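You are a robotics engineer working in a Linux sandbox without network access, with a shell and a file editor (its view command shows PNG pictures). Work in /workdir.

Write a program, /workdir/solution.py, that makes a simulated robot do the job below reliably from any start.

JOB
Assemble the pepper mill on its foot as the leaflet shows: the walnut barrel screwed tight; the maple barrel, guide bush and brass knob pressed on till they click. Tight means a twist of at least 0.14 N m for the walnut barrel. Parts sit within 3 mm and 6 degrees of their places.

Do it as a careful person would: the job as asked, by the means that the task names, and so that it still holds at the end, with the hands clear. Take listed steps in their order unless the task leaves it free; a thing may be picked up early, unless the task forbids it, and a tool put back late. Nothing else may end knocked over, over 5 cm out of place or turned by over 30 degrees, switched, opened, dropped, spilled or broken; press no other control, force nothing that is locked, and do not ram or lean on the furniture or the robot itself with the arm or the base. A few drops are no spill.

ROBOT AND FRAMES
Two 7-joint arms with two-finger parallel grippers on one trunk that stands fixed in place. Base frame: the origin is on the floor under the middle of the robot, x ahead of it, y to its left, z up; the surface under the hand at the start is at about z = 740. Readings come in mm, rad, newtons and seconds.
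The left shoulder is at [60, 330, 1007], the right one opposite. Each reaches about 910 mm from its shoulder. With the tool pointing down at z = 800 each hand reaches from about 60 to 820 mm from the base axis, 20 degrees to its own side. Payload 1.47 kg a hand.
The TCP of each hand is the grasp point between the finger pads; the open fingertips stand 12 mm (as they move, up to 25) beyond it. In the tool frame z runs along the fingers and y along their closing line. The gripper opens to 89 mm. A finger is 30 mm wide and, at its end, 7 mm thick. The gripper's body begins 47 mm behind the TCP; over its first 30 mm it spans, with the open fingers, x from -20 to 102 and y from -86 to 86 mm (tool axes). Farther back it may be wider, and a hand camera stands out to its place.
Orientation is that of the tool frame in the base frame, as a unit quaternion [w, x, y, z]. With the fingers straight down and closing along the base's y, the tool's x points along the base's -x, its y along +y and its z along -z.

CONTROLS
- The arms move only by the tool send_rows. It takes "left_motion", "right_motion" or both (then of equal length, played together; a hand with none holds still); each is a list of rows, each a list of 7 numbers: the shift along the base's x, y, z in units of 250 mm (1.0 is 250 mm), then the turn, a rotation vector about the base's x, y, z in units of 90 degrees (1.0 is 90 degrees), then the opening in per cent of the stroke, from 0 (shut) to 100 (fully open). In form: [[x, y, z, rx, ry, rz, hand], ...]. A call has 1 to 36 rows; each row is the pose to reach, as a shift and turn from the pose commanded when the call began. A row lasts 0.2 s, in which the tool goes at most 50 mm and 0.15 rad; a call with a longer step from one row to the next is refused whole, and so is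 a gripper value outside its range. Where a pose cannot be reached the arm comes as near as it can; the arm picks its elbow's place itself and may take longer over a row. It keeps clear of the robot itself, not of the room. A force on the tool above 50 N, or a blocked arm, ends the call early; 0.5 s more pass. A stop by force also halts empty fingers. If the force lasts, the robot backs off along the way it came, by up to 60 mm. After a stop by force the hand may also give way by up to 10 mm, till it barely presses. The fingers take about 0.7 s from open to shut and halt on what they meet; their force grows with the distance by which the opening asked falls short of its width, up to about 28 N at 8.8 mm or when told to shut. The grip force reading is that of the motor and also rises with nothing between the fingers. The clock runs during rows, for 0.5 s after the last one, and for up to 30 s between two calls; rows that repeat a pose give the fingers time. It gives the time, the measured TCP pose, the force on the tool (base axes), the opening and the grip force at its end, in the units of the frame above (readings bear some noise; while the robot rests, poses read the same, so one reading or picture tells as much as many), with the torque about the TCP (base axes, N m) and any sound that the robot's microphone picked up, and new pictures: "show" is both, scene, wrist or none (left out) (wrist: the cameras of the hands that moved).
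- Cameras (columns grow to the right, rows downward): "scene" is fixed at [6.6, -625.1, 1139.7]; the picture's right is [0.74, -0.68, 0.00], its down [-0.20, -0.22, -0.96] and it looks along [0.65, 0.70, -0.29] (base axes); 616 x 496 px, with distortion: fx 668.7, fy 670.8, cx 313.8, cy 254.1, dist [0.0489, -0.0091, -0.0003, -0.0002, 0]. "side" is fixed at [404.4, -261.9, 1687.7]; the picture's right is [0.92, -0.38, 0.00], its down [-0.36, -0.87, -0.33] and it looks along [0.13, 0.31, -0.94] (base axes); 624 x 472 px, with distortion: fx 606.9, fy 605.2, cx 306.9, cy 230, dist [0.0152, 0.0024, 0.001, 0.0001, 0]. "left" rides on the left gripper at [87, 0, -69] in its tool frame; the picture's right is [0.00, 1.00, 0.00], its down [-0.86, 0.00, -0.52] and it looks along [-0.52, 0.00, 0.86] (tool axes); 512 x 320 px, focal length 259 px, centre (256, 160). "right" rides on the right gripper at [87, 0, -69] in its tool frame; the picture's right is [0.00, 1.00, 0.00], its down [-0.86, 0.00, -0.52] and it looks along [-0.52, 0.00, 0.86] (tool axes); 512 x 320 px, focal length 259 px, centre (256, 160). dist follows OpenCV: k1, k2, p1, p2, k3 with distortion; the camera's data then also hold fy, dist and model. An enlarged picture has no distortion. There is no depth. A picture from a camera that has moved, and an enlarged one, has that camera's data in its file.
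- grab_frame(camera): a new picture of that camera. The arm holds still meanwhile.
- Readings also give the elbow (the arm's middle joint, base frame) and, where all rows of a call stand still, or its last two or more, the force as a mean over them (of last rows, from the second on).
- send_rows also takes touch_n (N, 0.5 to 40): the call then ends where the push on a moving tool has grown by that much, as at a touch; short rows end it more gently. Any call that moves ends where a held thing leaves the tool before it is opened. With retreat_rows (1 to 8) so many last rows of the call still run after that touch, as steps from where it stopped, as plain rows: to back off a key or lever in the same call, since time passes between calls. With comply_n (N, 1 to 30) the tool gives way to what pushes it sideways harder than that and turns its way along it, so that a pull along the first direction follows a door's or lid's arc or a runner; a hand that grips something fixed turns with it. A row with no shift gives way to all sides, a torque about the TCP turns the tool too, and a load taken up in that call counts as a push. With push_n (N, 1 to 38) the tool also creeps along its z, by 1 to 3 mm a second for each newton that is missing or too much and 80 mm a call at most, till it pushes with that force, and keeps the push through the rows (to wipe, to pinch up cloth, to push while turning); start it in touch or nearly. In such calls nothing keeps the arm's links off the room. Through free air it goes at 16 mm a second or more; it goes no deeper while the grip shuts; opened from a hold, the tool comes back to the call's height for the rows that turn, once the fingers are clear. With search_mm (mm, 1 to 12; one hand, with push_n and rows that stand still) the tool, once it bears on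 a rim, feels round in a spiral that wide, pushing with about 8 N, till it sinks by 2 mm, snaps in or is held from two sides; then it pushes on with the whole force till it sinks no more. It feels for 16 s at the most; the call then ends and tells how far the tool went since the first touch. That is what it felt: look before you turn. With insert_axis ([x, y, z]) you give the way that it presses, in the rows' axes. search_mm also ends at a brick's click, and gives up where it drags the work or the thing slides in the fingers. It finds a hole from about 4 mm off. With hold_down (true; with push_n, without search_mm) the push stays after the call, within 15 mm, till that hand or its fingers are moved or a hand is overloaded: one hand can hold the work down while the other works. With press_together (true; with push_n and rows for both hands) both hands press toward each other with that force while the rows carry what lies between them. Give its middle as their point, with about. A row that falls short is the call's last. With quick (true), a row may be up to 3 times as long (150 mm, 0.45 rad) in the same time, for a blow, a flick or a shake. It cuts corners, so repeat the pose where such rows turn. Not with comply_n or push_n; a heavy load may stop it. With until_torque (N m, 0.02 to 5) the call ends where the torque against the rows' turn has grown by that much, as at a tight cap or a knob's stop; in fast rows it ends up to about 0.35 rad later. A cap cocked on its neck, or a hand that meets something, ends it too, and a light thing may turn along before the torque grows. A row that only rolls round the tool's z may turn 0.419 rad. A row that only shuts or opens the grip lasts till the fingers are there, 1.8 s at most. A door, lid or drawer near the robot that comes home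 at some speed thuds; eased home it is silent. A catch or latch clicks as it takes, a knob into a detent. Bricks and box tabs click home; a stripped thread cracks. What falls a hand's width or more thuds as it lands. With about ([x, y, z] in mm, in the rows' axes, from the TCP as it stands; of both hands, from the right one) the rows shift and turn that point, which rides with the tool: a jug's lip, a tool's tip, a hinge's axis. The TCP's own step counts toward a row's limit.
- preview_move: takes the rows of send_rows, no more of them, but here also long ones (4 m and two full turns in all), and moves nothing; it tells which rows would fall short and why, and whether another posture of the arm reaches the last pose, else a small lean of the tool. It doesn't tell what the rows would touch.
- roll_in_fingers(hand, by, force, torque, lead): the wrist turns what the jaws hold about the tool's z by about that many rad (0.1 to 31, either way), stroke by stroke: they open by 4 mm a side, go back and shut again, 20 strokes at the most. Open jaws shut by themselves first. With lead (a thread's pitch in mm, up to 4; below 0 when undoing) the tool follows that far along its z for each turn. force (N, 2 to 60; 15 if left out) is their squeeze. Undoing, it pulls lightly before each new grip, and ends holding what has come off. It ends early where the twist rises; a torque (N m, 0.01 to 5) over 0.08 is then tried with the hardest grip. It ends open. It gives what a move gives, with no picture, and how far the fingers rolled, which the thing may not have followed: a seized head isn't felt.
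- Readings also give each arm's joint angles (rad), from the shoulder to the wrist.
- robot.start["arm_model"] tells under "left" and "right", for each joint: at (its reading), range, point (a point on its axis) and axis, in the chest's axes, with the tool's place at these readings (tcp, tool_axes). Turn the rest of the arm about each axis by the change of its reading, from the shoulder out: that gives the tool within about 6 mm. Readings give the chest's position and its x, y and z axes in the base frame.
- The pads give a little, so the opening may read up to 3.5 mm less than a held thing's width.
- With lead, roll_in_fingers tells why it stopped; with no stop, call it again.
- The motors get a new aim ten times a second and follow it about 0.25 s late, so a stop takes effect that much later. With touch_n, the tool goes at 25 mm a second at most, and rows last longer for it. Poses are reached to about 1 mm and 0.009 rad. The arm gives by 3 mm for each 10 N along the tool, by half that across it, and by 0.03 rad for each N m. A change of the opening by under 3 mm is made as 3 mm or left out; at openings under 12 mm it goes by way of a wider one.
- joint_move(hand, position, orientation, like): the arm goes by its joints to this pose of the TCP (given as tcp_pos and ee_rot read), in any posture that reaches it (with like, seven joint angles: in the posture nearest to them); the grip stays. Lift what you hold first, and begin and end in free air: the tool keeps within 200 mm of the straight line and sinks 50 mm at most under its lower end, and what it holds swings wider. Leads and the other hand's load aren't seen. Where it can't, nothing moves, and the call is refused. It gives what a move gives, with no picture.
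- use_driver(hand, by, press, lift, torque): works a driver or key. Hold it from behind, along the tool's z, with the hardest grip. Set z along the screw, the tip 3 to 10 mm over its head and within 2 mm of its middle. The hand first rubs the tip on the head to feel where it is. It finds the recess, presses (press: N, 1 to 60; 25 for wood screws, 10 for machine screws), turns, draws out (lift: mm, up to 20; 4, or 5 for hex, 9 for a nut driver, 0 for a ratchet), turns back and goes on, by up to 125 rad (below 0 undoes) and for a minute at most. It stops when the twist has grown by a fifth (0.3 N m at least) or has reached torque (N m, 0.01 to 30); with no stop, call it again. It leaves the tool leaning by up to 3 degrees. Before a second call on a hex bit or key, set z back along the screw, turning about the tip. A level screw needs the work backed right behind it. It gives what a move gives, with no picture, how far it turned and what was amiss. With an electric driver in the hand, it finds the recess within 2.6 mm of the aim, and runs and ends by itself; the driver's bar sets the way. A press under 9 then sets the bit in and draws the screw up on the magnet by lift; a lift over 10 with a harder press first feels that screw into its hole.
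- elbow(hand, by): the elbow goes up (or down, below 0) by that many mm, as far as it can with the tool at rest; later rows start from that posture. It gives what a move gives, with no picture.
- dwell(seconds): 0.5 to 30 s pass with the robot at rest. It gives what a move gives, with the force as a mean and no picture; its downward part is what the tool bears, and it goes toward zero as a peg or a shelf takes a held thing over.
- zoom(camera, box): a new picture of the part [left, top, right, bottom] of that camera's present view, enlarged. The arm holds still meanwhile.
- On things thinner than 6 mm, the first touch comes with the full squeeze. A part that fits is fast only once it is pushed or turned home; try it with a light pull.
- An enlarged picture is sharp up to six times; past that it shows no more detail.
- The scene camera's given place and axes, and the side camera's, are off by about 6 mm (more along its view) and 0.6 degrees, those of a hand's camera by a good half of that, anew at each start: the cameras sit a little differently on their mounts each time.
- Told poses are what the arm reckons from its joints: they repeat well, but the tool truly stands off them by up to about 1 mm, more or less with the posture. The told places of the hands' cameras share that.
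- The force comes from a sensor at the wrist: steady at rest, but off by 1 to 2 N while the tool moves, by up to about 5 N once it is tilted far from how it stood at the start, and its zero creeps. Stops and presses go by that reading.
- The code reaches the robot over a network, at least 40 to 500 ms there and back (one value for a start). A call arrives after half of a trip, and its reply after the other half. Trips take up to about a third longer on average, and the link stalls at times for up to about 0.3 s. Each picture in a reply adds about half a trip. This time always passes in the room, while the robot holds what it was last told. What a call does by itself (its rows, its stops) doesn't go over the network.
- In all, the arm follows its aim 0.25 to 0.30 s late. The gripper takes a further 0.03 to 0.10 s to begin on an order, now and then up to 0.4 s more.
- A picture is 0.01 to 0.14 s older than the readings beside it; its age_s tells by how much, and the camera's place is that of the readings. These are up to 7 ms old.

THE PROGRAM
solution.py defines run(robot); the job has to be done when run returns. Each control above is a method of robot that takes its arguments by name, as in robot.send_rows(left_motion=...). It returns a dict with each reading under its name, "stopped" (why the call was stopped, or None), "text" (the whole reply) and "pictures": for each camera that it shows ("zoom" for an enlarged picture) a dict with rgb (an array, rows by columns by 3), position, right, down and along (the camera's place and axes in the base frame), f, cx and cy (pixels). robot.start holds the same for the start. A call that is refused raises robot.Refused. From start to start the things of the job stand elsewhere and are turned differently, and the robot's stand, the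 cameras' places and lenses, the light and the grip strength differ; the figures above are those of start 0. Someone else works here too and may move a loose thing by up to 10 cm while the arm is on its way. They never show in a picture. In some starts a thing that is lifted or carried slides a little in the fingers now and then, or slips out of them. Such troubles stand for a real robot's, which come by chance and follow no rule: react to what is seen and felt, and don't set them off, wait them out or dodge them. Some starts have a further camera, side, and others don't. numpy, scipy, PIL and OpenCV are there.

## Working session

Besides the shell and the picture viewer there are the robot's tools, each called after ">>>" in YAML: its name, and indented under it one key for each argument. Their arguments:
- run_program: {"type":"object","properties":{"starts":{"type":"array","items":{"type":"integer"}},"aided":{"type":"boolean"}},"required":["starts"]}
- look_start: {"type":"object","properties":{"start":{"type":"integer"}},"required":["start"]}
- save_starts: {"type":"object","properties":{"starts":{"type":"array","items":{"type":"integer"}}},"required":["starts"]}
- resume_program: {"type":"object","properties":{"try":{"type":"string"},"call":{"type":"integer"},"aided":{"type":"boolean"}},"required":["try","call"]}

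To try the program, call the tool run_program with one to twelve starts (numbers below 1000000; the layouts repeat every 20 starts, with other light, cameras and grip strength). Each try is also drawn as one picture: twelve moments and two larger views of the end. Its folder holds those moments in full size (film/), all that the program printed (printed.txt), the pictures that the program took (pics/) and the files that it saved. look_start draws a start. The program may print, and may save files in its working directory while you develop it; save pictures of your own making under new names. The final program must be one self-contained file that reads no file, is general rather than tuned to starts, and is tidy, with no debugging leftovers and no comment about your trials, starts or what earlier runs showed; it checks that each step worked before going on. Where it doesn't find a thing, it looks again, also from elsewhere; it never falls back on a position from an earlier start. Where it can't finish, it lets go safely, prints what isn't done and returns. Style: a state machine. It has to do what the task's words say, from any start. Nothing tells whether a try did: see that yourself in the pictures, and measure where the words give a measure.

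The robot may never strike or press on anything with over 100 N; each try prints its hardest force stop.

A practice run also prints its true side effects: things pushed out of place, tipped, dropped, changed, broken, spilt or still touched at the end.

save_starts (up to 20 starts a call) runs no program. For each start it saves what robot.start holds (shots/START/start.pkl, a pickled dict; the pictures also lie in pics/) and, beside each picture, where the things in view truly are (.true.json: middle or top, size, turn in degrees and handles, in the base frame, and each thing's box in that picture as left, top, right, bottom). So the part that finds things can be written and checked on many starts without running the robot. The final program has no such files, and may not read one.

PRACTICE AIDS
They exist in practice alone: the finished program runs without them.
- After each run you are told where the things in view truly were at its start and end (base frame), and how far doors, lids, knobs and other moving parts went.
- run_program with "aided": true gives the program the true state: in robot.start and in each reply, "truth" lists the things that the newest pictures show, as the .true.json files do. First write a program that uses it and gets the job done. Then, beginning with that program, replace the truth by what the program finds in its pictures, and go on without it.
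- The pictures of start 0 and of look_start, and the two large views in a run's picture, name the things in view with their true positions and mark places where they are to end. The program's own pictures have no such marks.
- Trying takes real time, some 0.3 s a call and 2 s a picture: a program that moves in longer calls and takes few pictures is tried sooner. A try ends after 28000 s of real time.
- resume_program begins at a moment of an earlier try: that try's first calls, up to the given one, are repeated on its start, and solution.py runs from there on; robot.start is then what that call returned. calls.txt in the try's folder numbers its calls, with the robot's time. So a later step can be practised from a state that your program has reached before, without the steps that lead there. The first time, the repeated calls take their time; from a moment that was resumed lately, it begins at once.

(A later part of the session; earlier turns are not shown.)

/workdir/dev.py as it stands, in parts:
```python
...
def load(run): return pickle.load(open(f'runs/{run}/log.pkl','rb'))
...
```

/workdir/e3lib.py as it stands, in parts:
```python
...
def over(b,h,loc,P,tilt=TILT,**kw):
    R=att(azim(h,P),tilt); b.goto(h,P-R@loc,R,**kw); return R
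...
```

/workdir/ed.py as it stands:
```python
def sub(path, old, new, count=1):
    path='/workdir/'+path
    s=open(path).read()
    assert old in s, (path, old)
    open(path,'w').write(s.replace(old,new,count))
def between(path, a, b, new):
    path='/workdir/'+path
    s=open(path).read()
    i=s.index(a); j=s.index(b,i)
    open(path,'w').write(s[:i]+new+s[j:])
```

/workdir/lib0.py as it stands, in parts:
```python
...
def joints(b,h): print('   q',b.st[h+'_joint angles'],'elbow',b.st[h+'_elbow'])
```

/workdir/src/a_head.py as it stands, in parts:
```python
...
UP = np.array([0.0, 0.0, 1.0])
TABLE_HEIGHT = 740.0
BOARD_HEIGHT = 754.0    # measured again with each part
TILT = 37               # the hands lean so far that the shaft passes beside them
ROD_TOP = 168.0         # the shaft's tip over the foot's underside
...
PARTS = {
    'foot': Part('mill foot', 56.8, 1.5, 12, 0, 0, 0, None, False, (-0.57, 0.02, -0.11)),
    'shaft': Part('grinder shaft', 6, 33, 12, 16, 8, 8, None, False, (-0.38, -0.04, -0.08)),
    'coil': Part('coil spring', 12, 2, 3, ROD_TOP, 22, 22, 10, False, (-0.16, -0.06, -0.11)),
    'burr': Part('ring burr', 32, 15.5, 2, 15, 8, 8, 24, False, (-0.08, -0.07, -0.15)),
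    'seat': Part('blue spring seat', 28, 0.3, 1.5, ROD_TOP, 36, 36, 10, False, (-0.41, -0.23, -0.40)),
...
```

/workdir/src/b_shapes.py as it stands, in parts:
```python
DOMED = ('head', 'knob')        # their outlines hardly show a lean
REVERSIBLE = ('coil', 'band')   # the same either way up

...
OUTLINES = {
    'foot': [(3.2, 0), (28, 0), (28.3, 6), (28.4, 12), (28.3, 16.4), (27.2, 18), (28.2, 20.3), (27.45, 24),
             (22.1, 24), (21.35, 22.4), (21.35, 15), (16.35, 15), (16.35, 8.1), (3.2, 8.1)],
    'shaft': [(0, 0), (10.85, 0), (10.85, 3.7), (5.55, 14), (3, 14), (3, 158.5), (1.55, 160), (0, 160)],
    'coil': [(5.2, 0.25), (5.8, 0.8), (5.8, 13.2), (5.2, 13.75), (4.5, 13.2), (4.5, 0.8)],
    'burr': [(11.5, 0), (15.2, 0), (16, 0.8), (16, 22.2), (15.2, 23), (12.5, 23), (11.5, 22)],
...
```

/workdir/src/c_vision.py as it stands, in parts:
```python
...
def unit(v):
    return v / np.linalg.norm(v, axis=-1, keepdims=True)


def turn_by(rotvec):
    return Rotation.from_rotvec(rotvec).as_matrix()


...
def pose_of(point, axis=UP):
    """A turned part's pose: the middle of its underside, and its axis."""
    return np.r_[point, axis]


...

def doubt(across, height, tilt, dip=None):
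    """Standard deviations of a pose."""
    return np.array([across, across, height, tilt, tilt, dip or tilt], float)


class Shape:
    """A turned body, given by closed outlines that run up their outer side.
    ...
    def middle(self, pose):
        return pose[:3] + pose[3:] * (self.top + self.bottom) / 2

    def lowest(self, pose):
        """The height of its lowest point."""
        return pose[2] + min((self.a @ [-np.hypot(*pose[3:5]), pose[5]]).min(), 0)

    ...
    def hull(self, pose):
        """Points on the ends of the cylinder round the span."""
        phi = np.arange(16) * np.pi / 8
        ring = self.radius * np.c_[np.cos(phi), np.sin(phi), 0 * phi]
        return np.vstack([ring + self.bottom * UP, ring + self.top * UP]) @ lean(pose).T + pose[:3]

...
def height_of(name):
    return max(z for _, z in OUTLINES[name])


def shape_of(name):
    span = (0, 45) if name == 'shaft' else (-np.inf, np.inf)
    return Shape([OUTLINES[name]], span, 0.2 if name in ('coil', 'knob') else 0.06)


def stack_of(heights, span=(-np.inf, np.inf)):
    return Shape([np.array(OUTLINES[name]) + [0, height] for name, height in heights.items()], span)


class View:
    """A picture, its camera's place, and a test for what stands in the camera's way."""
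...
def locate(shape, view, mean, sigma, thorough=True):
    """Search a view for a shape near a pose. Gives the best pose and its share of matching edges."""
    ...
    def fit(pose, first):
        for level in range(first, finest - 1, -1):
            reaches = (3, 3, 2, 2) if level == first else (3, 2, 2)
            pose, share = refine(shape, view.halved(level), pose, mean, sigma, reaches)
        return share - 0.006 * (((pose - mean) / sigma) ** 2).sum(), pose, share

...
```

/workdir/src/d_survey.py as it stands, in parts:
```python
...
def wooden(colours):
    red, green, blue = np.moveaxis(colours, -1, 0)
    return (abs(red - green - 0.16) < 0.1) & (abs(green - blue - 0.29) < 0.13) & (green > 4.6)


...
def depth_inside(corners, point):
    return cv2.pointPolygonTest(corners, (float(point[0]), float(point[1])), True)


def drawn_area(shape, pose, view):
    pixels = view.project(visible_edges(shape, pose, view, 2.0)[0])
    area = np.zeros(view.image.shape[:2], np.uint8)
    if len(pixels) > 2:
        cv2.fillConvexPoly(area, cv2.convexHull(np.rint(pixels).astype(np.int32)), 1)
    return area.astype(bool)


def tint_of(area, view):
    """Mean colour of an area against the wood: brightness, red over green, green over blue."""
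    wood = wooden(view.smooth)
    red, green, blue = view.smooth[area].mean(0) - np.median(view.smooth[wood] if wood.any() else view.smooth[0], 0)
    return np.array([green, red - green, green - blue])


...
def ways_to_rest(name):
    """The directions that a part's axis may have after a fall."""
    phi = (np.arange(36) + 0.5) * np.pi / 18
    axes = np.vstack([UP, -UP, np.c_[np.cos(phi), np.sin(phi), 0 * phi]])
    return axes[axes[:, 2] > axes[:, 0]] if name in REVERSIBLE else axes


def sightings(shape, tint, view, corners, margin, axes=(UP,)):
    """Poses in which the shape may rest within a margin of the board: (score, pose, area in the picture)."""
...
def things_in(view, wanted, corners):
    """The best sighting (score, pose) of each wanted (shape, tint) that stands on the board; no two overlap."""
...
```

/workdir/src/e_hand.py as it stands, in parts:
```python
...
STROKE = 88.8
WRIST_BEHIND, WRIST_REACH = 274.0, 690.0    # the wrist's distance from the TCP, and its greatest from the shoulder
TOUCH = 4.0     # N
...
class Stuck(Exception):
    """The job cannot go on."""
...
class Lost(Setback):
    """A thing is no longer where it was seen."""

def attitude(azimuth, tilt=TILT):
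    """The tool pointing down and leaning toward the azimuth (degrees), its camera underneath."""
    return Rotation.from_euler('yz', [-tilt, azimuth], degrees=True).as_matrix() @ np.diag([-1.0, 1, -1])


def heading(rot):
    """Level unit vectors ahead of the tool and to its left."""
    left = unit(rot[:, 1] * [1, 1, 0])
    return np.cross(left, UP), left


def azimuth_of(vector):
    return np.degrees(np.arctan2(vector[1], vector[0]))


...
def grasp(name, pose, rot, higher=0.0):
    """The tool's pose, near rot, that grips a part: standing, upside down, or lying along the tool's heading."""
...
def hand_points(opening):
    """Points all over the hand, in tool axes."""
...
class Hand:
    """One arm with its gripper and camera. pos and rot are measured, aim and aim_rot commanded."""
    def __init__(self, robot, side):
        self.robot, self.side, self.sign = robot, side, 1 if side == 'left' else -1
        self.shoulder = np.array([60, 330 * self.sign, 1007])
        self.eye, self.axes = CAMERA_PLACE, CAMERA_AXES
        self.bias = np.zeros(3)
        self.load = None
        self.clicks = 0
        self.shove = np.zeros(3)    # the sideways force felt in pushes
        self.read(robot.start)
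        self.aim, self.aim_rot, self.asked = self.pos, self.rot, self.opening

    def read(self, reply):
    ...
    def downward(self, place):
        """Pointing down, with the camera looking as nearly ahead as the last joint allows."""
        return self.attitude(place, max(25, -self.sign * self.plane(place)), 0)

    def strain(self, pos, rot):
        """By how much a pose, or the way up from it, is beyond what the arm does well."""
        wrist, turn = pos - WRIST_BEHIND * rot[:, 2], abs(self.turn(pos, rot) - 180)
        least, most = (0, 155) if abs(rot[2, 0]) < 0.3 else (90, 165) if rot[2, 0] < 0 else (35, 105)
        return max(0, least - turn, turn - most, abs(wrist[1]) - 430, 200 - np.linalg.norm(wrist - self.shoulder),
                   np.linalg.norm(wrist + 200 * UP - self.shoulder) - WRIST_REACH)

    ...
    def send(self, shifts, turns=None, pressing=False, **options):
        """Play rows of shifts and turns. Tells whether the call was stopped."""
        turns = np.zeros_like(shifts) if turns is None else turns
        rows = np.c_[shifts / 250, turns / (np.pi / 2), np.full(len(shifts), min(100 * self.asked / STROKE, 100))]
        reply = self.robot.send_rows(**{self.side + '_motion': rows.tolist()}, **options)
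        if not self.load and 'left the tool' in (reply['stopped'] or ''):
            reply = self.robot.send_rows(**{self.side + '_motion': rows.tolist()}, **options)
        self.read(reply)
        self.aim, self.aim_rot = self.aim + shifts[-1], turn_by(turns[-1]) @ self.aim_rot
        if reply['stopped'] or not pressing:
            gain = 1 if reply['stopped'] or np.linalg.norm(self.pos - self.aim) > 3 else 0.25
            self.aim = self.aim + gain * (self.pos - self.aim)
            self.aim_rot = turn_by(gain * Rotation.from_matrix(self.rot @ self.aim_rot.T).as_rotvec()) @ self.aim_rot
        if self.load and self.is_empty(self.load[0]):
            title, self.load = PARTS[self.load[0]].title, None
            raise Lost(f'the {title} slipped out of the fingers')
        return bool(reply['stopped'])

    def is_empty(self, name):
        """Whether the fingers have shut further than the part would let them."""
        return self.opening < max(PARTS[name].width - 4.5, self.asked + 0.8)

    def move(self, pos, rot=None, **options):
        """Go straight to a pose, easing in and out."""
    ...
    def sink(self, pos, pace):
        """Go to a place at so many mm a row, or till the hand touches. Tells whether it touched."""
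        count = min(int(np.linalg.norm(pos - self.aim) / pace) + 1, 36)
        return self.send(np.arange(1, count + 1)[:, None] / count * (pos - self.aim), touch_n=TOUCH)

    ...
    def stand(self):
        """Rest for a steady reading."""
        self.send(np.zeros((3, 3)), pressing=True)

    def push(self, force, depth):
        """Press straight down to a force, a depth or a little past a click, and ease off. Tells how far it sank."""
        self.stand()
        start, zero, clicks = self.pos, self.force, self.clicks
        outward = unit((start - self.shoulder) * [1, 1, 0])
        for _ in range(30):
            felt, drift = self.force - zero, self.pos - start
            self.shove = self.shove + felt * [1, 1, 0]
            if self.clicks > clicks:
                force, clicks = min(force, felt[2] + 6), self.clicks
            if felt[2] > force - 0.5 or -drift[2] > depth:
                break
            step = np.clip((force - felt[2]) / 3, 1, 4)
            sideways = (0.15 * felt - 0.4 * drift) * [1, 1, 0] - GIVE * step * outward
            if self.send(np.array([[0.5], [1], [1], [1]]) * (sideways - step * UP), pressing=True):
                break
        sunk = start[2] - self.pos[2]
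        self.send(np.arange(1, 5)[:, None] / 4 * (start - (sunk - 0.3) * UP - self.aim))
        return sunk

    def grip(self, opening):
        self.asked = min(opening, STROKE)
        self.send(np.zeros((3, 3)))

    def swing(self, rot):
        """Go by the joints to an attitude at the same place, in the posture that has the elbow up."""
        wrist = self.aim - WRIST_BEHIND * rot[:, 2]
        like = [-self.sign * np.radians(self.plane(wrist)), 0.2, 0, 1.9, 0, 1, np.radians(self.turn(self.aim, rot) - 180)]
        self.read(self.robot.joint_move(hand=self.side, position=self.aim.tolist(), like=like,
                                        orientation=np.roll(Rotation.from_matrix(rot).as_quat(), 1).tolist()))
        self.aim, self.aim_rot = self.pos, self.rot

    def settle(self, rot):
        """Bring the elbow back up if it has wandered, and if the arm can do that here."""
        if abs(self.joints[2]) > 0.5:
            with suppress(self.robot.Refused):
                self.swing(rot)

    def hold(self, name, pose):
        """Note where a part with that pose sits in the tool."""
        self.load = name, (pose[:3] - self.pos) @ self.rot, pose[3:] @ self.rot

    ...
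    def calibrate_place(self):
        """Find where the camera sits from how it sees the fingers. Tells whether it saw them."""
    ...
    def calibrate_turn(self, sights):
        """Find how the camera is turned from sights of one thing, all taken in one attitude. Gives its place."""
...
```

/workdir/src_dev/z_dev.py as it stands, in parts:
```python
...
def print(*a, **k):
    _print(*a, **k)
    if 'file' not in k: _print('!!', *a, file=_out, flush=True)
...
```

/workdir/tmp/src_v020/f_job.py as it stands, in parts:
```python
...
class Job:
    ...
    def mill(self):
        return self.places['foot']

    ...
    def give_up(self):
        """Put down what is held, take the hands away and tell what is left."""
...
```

```bash
cd /workdir && git -C . status >/dev/null 2>&1; mv src/f_job.py tmp/f_job_old.py && cat > src/f_board.py <<'E'


# ---------------------------------------------------------------- sights

Sight = namedtuple('Sight', 'eye pose weight')


def sight_of(name, shape, view, guess, sigma, other_guesses=()):
    """Find a shape near a pose. A picture tells its direction well and, by its size, its distance roughly."""
    pose, share = locate(shape, view, guess, sigma)
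    for other in other_guesses:
        if share < 0.6:
            pose, share = max([(pose, share), locate(shape, view, other, sigma)], key=lambda fit: fit[1])
    if share < 0.45:
        raise Lost(f'the {PARTS[name].title} is not where it should be')
    ray = shape.middle(pose) - view.eye
    along, distance = np.outer(unit(ray), unit(ray)), np.linalg.norm(ray)
    across_error, along_error = 0.03 + 0.0008 * distance, distance * (0.002 + shape.rough / shape.radius)
    return Sight(view.eye, pose, (np.eye(3) - along) / across_error + along / along_error)


def crossing(sights, mean, sigma):
    """The place that suits the sights and a first guess best. Older sights count if they agree with the last."""
    last = sights[-1]
    sights = [s for s in sights if np.linalg.norm(np.cross(s.pose[:3] - last.pose[:3], unit(last.pose[:3] - last.eye))) < 3]
    rows = np.vstack([s.weight for s in sights] + [np.diag(1 / np.array(sigma))])
    sides = np.hstack([s.weight @ s.pose[:3] for s in sights] + [mean / sigma])
    return np.linalg.lstsq(rows, sides, rcond=None)[0]


class Tracker:
    """Follows a thing that rests at a known height through a series of sights."""

    def __init__(self, name, shape, pose, tilt):
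        self.name, self.shape, self.pose, self.tilt = name, shape, pose, tilt
        self.level, self.sights = pose[2], []

    def see(self, view, spread):
        self.sights.append(sight_of(self.name, self.shape, view, self.pose, doubt(spread, 0.8, self.tilt)))
        self.pose = pose_of(crossing(self.sights, np.r_[self.pose[:2], self.level], [30, 30, 0.7]), self.pose[3:])

    def look(self, hand, spread):
        self.see(hand.look(self.shape.hull(self.pose), 4 + 2 * spread), spread)


# ---------------------------------------------------------------- the board

INWARD_TURNS = (45, 35, 55, 27, 65, 75, 85, 18)     # see Hand.turn; the easiest first
OUTWARD_TURNS = (315, 325, 305, 295, 285)


def best_of(options):
    return max(options, key=lambda option: option[0])


def ways_to_grip(hand, name, pose):
    """(cost, pose, attitude) for each way to take a part. One that lies is best taken so that it can be stood up."""
    if abs(pose[5]) > 0.7:
        return [(0.5 * rank + 6 * (turn > 180), pose, hand.attitude(pose[:3], turn))
                for rank, turn in enumerate(INWARD_TURNS + OUTWARD_TURNS)]
    ends = [pose, shape_of(name).flipped(pose)]
    tilt = TILT - 90 if name == 'shaft' else -60
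    return ([(0, end, attitude(azimuth_of(end[3:]), tilt)) for end in ends[:1 + (name in REVERSIBLE)]]
            + [(25, pose, attitude(azimuth_of(end[3:]), 0)) for end in ends])


class Board:
    """The board, and what is known of the things on it."""

    def __init__(self):
        self.corners = self.middle = None
        self.mill = None            # the middle of the foot's underside
        self.built = {'foot': 0}    # heights of the parts in the mill
        self.loose = {}             # poses of the other parts

    def things(self, without=()):
        poses = {**self.loose, **{name: pose_of(self.mill + height * UP) for name, height in self.built.items()}}
        return {name: pose for name, pose in poses.items() if name not in without}

    def stack_below(self, height, origin=0):
        """The mill so far, to be fitted over a stretch up to a height, or up to the foot's rim."""
        span = (height - 30, height) if height == ROD_TOP else (height - 45, max(height, height_of('foot')) + 0.5)
        return stack_of({name: level - origin for name, level in self.built.items()}, np.array(span) - origin)

    def floor(self, points):
        sides = self.corners[1:3] - self.corners[:2]
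        within = abs((points[:, :2] - self.middle) @ unit(sides).T) < np.linalg.norm(sides, axis=1) / 2 + 3
        return np.where(within.all(1), BOARD_HEIGHT, TABLE_HEIGHT)

    def posts(self, points, without=()):
        """Takes the things as upright cylinders. Gives how far each point is beside each, and their tops."""
        posts = np.array([(*pose[:2], max(OUTLINES[name])[0], pose[2] + height_of(name))
                          for name, pose in self.things(without).items()]).reshape(-1, 4)
        return np.linalg.norm(points[:, None, :2] - posts[:, :2], axis=2) - posts[:, 2], posts[:, 3]

    def room(self, points, without=()):
        beside, tops = self.posts(points, without)
        return np.maximum(beside, points[:, 2:] - tops).min(initial=100)

    def skyline(self, points, held):
        """The height of what stands, or may stand unseen, under and near each point."""
        unseen = [height_of(name) for name in PARTS.keys() - self.things().keys() - {held}]
        beside, tops = self.posts(points)
        return np.where(beside < 18, tops, 0).max(1, initial=BOARD_HEIGHT + max(unseen, default=0))

    def free_spots(self, near):
        spots = [np.r_[self.middle + offset, BOARD_HEIGHT] for offset in product(range(-90, 61, 30), range(-180, 181, 30))]
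        return sorted(spots, key=lambda spot: 0.04 * np.linalg.norm(spot - near) - min(self.room(spot[None]), 60))[:4]

    def merit(self, hand, points, pos, rot, without=()):
        """How good a pose of the tool is, for the room round its points, for their way out and for the arm."""
        points = points @ rot.T + pos
        room = min(self.room(points - depth * rot[:, 2], without) for depth in (0, 25, 50, 75))
        too_low = max((self.floor(points) - points[:, 2]).max() - 2, 0)
        return min(room, 14) - 3 * too_low - hand.strain(pos, rot) - 0.02 * np.linalg.norm((pos - hand.shoulder)[:2])

    def grip_merit(self, hand, name, pose, rot):
        at_mill = np.linalg.norm((pose[:3] - self.mill)[:2]) < 20
        without = {name, *self.built} if at_mill else {name}
        return self.merit(hand, hand_points(PARTS[name].width + 18), *grasp(name, pose, rot), without)

    def attitude_at_mill(self, hand, name, turns, tilt=TILT):
        """The best (merit, attitude) for a hand that has a part at its place in the mill."""
        home = pose_of(self.mill + PARTS[name].home * UP)
        attitudes = [hand.attitude(self.mill, turn, tilt) for turn in turns]
        return best_of((self.grip_merit(hand, name, home, rot) - 0.5 * rank, rot) for rank, rot in enumerate(attitudes))

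    def bare(self, view):
        """The view with the known things painted over."""
        known = np.any([drawn_area(Shape([OUTLINES[name]]), pose, view) for name, pose in self.things().items()], 0)
        image = view.image.copy()
        image[cv2.dilate(known.astype(np.uint8), np.ones((13, 13), np.uint8)) > 0] = wood_colour(view)
        return View(image, view.eye, view.axes, view.focal, view.centre, view.blocked)
E
python3 - <<'E'
from ed import sub, between
sub('src/d_survey.py','''def tint_of(area, view):
    """Mean colour of an area against the wood: brightness, red over green, green over blue."""
    wood = wooden(view.smooth)
    red, green, blue = view.smooth[area].mean(0) - np.median(view.smooth[wood] if wood.any() else view.smooth[0], 0)
''','''def wood_colour(view):
    wood = wooden(view.smooth)
    return np.median(view.smooth[wood] if wood.any() else view.smooth[0], 0)


def tint_of(area, view):
    """Mean colour of an area against the wood: brightness, red over green, green over blue."""
    red, green, blue = view.smooth[area].mean(0) - wood_colour(view)
''')
sub('src/c_vision.py','''def doubt(''','''def swung(pose, height, axis):
    """The pose with another axis, turned about the point at a height on the old one."""
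    return pose_of(pose[:3] + height * (pose[3:] - axis), axis)


def doubt(''')
sub('src/c_vision.py','''    def lowest(self, pose):''','''    def flipped(self, pose):
        return swung(pose, (self.top + self.bottom) / 2, -pose[3:])

    def lowest(self, pose):''')
sub('src/e_hand.py','''def attitude(azimuth, tilt=TILT):''','''class Slipped(Lost):
    """A part has left the fingers."""


def attitude(azimuth, tilt=TILT):''')
sub('src/e_hand.py',"raise Lost(f'the {title} slipped","raise Slipped(f'the {title} slipped")
sub('src/e_hand.py',"        self.shove = np.zeros(3)    # the sideways force felt in pushes\n","")
sub('src/e_hand.py','''        """Press straight down to a force, a depth or a little past a click, and ease off. Tells how far it sank."""
        self.stand()
        start, zero, clicks = self.pos, self.force, self.clicks
''','''        """Press straight down to a force, a depth or a little past a click, and ease off.

        Gives how far it sank and the force that met it where that was greatest.
        """
        self.stand()
        start, zero, clicks, peak = self.pos, self.force, self.clicks, np.zeros(3)
''')
sub('src/e_hand.py',"            self.shove = self.shove + felt * [1, 1, 0]\n","            peak = felt if felt[2] > peak[2] else peak\n")
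sub('src/e_hand.py',"        return sunk\n","        return sunk, peak\n")
between('src/e_hand.py','    def settle(self, rot):','    def hold(self','''    def settle(self):
        """Bring the elbow back up if it has wandered, and if the arm can do that here."""
        if abs(self.joints[2]) > 0.5:
            with suppress(Setback, self.robot.Refused):
                self.move(self.aim + 50 * UP)
                self.swing(self.aim_rot)

''')
sub('src/e_hand.py','''        return max(0, least - turn, turn - most, abs(wrist[1]) - 430, 200 - np.linalg.norm(wrist - self.shoulder),
                   np.linalg.norm(wrist + 200 * UP - self.shoulder) - WRIST_REACH)''','''        return max(0, least - turn, turn - most, abs(self.sign * wrist[1] - 140) - 290,
                   200 - np.linalg.norm(wrist - self.shoulder), np.linalg.norm(wrist + 200 * UP - self.shoulder) - WRIST_REACH)''')
E
python3 - <<'E'
import pickle,glob,numpy as np
for i in range(20):
    s=pickle.load(open(f'/workdir/shots/{i}/start.pkl','rb'))
    print(i,*[(np.round(s[k+'_tcp_pos']).tolist(),np.round(s[k+'_joint angles'],1)[[2,6]].tolist()) for k in ('left','right')])
E
```

```text
0 ([376.0, 110.0, 1087.0], [-0.3, -2.4]) ([407.0, -222.0, 1092.0], [-0.8, -2.4])
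1 ([400.0, 232.0, 1094.0], [-0.7, -2.5]) ([447.0, -119.0, 1017.0], [-0.2, -2.6])
2 ([397.0, 236.0, 1093.0], [-0.7, -2.4]) ([388.0, -47.0, 1103.0], [0.1, -2.4])
3 ([379.0, 264.0, 1087.0], [-0.8, -2.3]) ([388.0, -52.0, 1056.0], [0.1, -2.4])
4 ([456.0, 253.0, 1072.0], [-0.8, -2.7]) ([369.0, -132.0, 1078.0], [-0.4, -2.4])
5 ([376.0, 270.0, 1103.0], [-0.6, -2.6]) ([444.0, -132.0, 1056.0], [-0.5, -2.6])
6 ([414.0, 208.0, 1074.0], [-0.8, -2.4]) ([450.0, -110.0, 1053.0], [-0.0, -2.6])
7 ([396.0, 240.0, 1060.0], [-0.3, -2.8]) ([439.0, -146.0, 1008.0], [-0.9, -2.5])
8 ([385.0, 256.0, 1091.0], [-0.7, -2.4]) ([381.0, -92.0, 1102.0], [-0.1, -2.5])
9 ([461.0, 286.0, 995.0], [-0.7, -2.8]) ([385.0, -70.0, 1057.0], [-0.0, -2.5])
10 ([428.0, 175.0, 1040.0], [-0.3, -2.7]) ([361.0, -150.0, 1085.0], [-0.4, -2.4])
11 ([421.0, 193.0, 1026.0], [-0.3, -2.7]) ([430.0, -172.0, 1078.0], [-0.8, -2.4])
12 ([389.0, 251.0, 1085.0], [-0.6, -2.6]) ([434.0, -161.0, 1023.0], [-0.9, -2.5])
13 ([352.0, 302.0, 1099.0], [-0.7, -2.3]) ([387.0, -56.0, 1099.0], [0.1, -2.5])
14 ([345.0, 185.0, 1105.0], [-0.4, -2.4]) ([447.0, -119.0, 997.0], [-0.1, -2.6])
15 ([414.0, 208.0, 1037.0], [-0.3, -2.7]) ([438.0, -149.0, 1065.0], [-0.9, -2.4])
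16 ([416.0, 202.0, 1065.0], [-0.3, -2.7]) ([426.0, -180.0, 1057.0], [-0.9, -2.4])
17 ([415.0, 206.0, 1065.0], [-0.3, -2.7]) ([345.0, -185.0, 1105.0], [-0.4, -2.4])
18 ([410.0, 215.0, 1023.0], [-0.9, -2.4]) ([386.0, -68.0, 1100.0], [0.0, -2.5])
19 ([360.0, 153.0, 1093.0], [-0.4, -2.4]) ([445.0, -126.0, 1048.0], [-0.3, -2.6])
```

```bash
cd /workdir && cat > src/g_moves.py <<'E'


# ---------------------------------------------------------------- ways of moving

class Arms:
    """Both hands, and how they get about over the board."""

    def __init__(self, robot, board):
        self.board = board
        self.hands = Hand(robot, 'left'), Hand(robot, 'right')
        self.hand = self.hands[0]       # the one at work

    @property
    def other(self):
        return self.hands[self.hand is self.hands[0]]

    def work_with(self, hand):
        """Give the room over the board to one hand."""
        self.hand = hand
        self.park(self.other)

    def nearest(self, point):
        return min(self.hands, key=lambda hand: np.linalg.norm(point - hand.shoulder))

    def clear_level(self, hand, pos, rot):
        """The TCP's height on the way to a pose: over everything, or with a load just over what is near the way."""
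        turn, levels = Rotation.from_matrix(rot @ hand.aim_rot.T).as_rotvec(), []
        for share in np.linspace(0, 1, 15):
            points = hand.points() @ (turn_by(share * turn) @ hand.aim_rot).T
            points[:, :2] += (hand.aim + share * (pos - hand.aim))[:2]
            tops = self.board.skyline(points, hand.load[0]) if hand.load else BOARD_HEIGHT + ROD_TOP + 3
            levels.append((tops + 15 - points[:, 2]).max())
        return max(levels)

    def cross(self, hand, pos, rot):
        """Rise clear and go over to a pose, staying above it if it is low."""
        if not hand.load and abs(hand.turn(pos, rot) - hand.turn(hand.aim, hand.aim_rot)) > 110:
            self.park(hand, hand.turn(pos, rot))
        level = self.clear_level(hand, pos, rot)
        hand.move(np.r_[hand.aim[:2], max(level, hand.aim[2])])
        if not hand.load:
            hand.settle()
        hand.move(np.r_[pos[:2], max(level, pos[2])], rot)

    def travel(self, hand, pos, rot):
        self.cross(hand, pos, rot)
        if hand.aim[2] > pos[2] + 1:
            hand.move(pos, rot, touch_n=TOUCH + 1)

    def park(self, hand, turn=None):
        """Take a hand out of the way, pointing down, and give it another turn there if asked."""
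        x, y = self.board.middle
        place = np.array([min(x - 110, 430), hand.sign * max(hand.sign * y + 280, 300), 1060])
        if np.linalg.norm(hand.aim - place) > 30:
            self.cross(hand, place, hand.attitude(place, np.clip(hand.turn(hand.aim, hand.aim_rot), 25, 335), 0))
        if turn is not None:
            hand.swing(hand.attitude(place, turn, 0))

    def look_down(self, points, aside=0, margin=0):
        """A view of the points from above and behind, moved aside toward the middle of the nearer hand's range."""
        middle = points.mean(0)
        hand = self.nearest(middle)
        self.work_with(hand)
        ahead = heading(hand.downward(middle - [130, 0, 0]))[0]
        spot = middle - 130 * ahead + [0, np.copysign(aside, 200 * hand.sign - middle[1]), 0]
        spot = np.clip(spot, (260, -380, 0), (590, 380, 0))
        hand.asked = STROKE
        self.cross(hand, spot, hand.downward(spot))
        return hand.look(points, margin)

    def take(self, hand, name, shape, pose, rot, higher=0.0):
        """Close in on a thing, looking at it on the way, and shut the fingers on it. Gives its pose."""
        part, thing = PARTS[name], Tracker(name, shape, pose, 0.005 if pose[5] == 1 else 0.03)
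        pos, tool = grasp(name, pose, rot, higher)
        hand.asked = part.width + 18
        self.cross(hand, pos - (110 * heading(rot)[0] if rot[2, 0] < -0.3 else 70 * rot[:, 2]), tool)
        for spread, short in ((6, 70), (3, 4), (2, 0)):
            thing.look(hand, spread)
            pos = grasp(name, thing.pose, rot, higher)[0]
            if short:
                hand.move(pos - short * tool[:, 2], tool, touch_n=TOUCH + 1)
        if hand.sink(pos, 1.5):
            hand.move(hand.aim + 0.8 * UP)
        hand.grip(part.width - 3.5 if name in SPRINGY else 0)
        if hand.is_empty(name) or hand.opening > part.width + 2:
            raise Lost(f'the fingers missed the {part.title}')
        return thing.pose

    def let_go(self, hand, width):
        """Open the fingers and draw back along them."""
        hand.load = None
        hand.grip(width + 13)
        hand.move(hand.aim - 65 * hand.aim_rot[:, 2])
E
python3 - <<'E'
from ed import sub
sub('src/a_head.py',"REVERSIBLE =","SPRINGY = ('coil',)             # held gently\nREVERSIBLE =") if 'REVERSIBLE' in open('/workdir/src/a_head.py').read() else sub('src/b_shapes.py',"REVERSIBLE =","SPRINGY = ('coil',)             # held gently\nREVERSIBLE =")
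E
cat > src/h_job.py <<'E'


# ---------------------------------------------------------------- the job

MOST_TRIES = 9      # for each part


class Job(Arms):
    """The state machine. Each state is a method that returns the next one, or None at the end.

    Once:          find_board, find_fingers, survey, calibrate
    For each part: choose, sight_mill, pick, carry, aim, lower, check, then press or hold_mill and screw as needed
    On a setback:  recover, put_down, survey, search, inspect, return_to_mill
    At the end:    finish or give_up
    """

    def __init__(self, robot):
        super().__init__(robot, Board())
        self.robot = robot
        self.uncalibrated = list(self.hands)
        self.begin_part()

    def begin_part(self):
        self.name = next((name for name in PARTS if name not in self.board.built), None)
        self.part = PARTS.get(self.name)
        self.last_seen = None                           # its pose when it was last seen or felt
        self.doubtful = False                           # whether it may have fallen over
        self.in_vain, self.shunned = [], []             # places and grips that have let it down
        self.pick_rot = self.mill_rot = None
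        self.entrance = None                            # follows the place where its underside enters the mill
        self.nudge = np.zeros(3)                        # from there, after a miss
        self.in_mill = self.tight = False
        self.gap = 0.0                                  # how far it stands over its place
        self.tries = self.misses = self.presses = 0
        for hand in self.hands:
            hand.clicks = 0

    def run(self, state=None):
        state = state or self.find_board
        while state:
            try:
                state = state() if self.tries <= MOST_TRIES else self.give_up()
            except (Setback, self.robot.Refused) as trouble:
                self.note(trouble)
                state = self.recover
            except Stuck as trouble:
                print(f'Stuck: {trouble}')
                state = self.give_up

    def note(self, trouble):
        print(f'Setback: {trouble}')
        self.doubtful = self.tries > 0 or isinstance(trouble, Slipped)
        self.tries += 1
        if isinstance(trouble, Slipped):
            self.last_seen = pose_of(self.hand.pos)
            self.in_mill = np.linalg.norm((self.hand.pos - self.board.mill)[:2]) < 40
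        elif not isinstance(trouble, Lost) and self.pick_rot is not None:
            self.shunned.append((self.hand, self.pick_rot))

    def next_step(self):
        if not self.name:
            return self.finish
        if self.in_mill:
            return self.return_to_mill
        return self.choose if self.name in self.board.loose and not self.doubtful else self.search

    # ------------------------------------------------------------ states that find things

    def find_board(self):
        views = []
        for station in (None, (330, 140), (480, 200), (400, 380)):
            for hand in self.hands:
                if station:
                    place = np.array([station[0], station[1] * hand.sign, 1090])
                    hand.move(place, hand.downward(place))
                views.append(hand.look())
                if not station:
                    with suppress(self.robot.Refused):
                        hand.swing(hand.downward(hand.aim))
            corners = find_board(views, BOARD_HEIGHT)
            if corners is not None and cv2.contourArea(corners) > 105000:
                self.board.corners, self.board.middle = corners, corners.mean(0).astype(float)
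                return self.find_fingers
        raise Stuck('the board is not to be seen')

    def find_fingers(self):
        for hand in self.hands:
            self.work_with(hand)
            hand.asked = 50
            for dx, dy in ((-180, 30), (-160, 110), (-210, -30)):
                place = np.r_[self.board.middle + [dx, dy * hand.sign], 965]
                self.travel(hand, place, hand.downward(place))
                if hand.calibrate_place():
                    break
            else:
                raise Stuck(f'the {hand.side} camera does not show its fingers')
        return self.survey

    def survey(self):
        """Look over both halves of the board, from other places too while something is missing."""
        board, found = self.board, {}
        top = max(height + height_of(name) for name, height in board.built.items() if name != 'shaft')
        top = min(top, max(self.part.home, height_of('foot'))) if self.in_mill else top
        wanted = {name: (shape_of(name), PARTS[name].tint) for name in PARTS if name not in board.built}
        wanted['foot'] = stack_of(board.built, (0, top)), PARTS['foot'].tint if top < 30 and not self.in_mill else None
        if self.in_mill:
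            del wanted[self.name]
        for dx, dy in ((-90, 110), (-50, 10), (-130, 170)):
            for hand in (self.hand, self.other):
                self.work_with(hand)
                centre = board.middle + [0, dy * hand.sign]
                place = np.r_[centre + [dx, 0], 1030]
                self.travel(hand, place, hand.downward(place))
                view = hand.look(np.array([[*centre + (x, y), BOARD_HEIGHT + 0.25 * (x + 140)]
                                           for x, y in product((-140, 140), (-170, 170))]))
                for name, (score, pose) in things_in(view, wanted, board.corners).items():
                    found[name] = best_of([found.get(name, (0,)), (score - 0.001 * abs(pose[1] - centre[1]), pose)])
            if wanted.keys() - {self.name} <= found.keys():
                break
        if 'foot' not in found:
            raise Stuck('the mill foot cannot be found')
        board.loose = {name: pose_of(np.r_[pose[:2], board.floor(pose[None])]) for name, (_, pose) in found.items()}
        board.mill = board.loose.pop('foot')[:3]
        return self.calibrate

    def calibrate(self):
        """Let each camera see the foot from four places, to learn how it is turned on its mount."""
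        board, rot, shape = self.board, attitude(0, 10), shape_of('foot')
        while self.uncalibrated:
            hand, sights = self.uncalibrated[-1], []
            self.work_with(hand)
            for offset in ((-250, 0, 360), (-195, 80, 285), (-195, -80, 285), (-170, 0, 270)):
                hand.move(board.mill + offset - rot @ hand.eye, rot)
                view = hand.look(shape.hull(pose_of(board.mill)), 14)
                sights.append(sight_of('foot', shape, view, pose_of(board.mill), doubt(5, 3, 0.004)))
            board.mill = np.r_[hand.calibrate_turn(sights)[:2], BOARD_HEIGHT]
            self.uncalibrated.pop()
        return self.next_step()

    def search(self):
        """Look for the part in any attitude, patch by patch, from where it was last known outward."""
        board, shape, best = self.board, shape_of(self.name), (0.5, None)
        board.loose.pop(self.name, None)
        start = board.middle if self.last_seen is None else self.last_seen[:2]
        for step in sorted(product(range(-440, 441, 110), range(-600, 601, 200)), key=np.linalg.norm):
            if best[0] > 0.68 or depth_inside(board.corners, start + step) < -80:
                continue
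            patch = np.array([[*start + step + corner, BOARD_HEIGHT] for corner in product((-80, 80), (-128, 128))])
            view = board.bare(self.look_down(patch))
            for score, pose, _ in sightings(shape, self.part.tint, view, board.corners, 170, ways_to_rest(self.name)):
                score -= 0.15 * sum(np.linalg.norm(shape.middle(pose) - place) < 15 for place in self.in_vain)
                best = best_of([best, (score, pose)])
        if best[1] is None:
            print(f'The {self.part.title} is not on the board or near it')
            self.tries += 3
            self.in_mill = True
            return self.return_to_mill
        self.last_seen = best[1]
        return self.inspect

    def inspect(self):
        """Look down on the part from two sides, to be sure of it, of which end is which and of how it rests."""
        name, shape, sigma = self.name, shape_of(self.name), doubt(4, 3, 0.12)
        self.in_vain.append(shape.middle(self.last_seen))
        views = [self.look_down(shape.hull(self.last_seen), aside, 14) for aside in (0, 140)]
        ends = [self.last_seen, shape.flipped(self.last_seen)]
        _, pose = best_of((sum(locate(shape, view, end, sigma)[1] for view in views) + end[5] * (0.02 + (name in REVERSIBLE)), end)
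                          for end in ends)
        sights = [sight_of(name, shape, view, pose, sigma) for view in views]
        low, high = (crossing([sight._replace(pose=swung(sight.pose, height, 0 * UP)) for sight in sights],
                              pose[:3] + height * pose[3:], [30, 30, 5]) for height in (0, shape.top))
        axis = unit(high - low)
        axis = np.sign(axis[2]) * UP if abs(axis[2]) > 0.985 else axis
        pose = pose_of((low + high - shape.top * axis) / 2, axis)
        sunk = self.board.floor(shape.middle(pose)[None])[0] - shape.lowest(pose)
        self.board.loose[name] = pose_of(pose[:3] + (abs(sunk) < 3) * sunk * UP, axis)
        self.in_vain.pop()
        return self.choose
E
```

```text
(no output)
```

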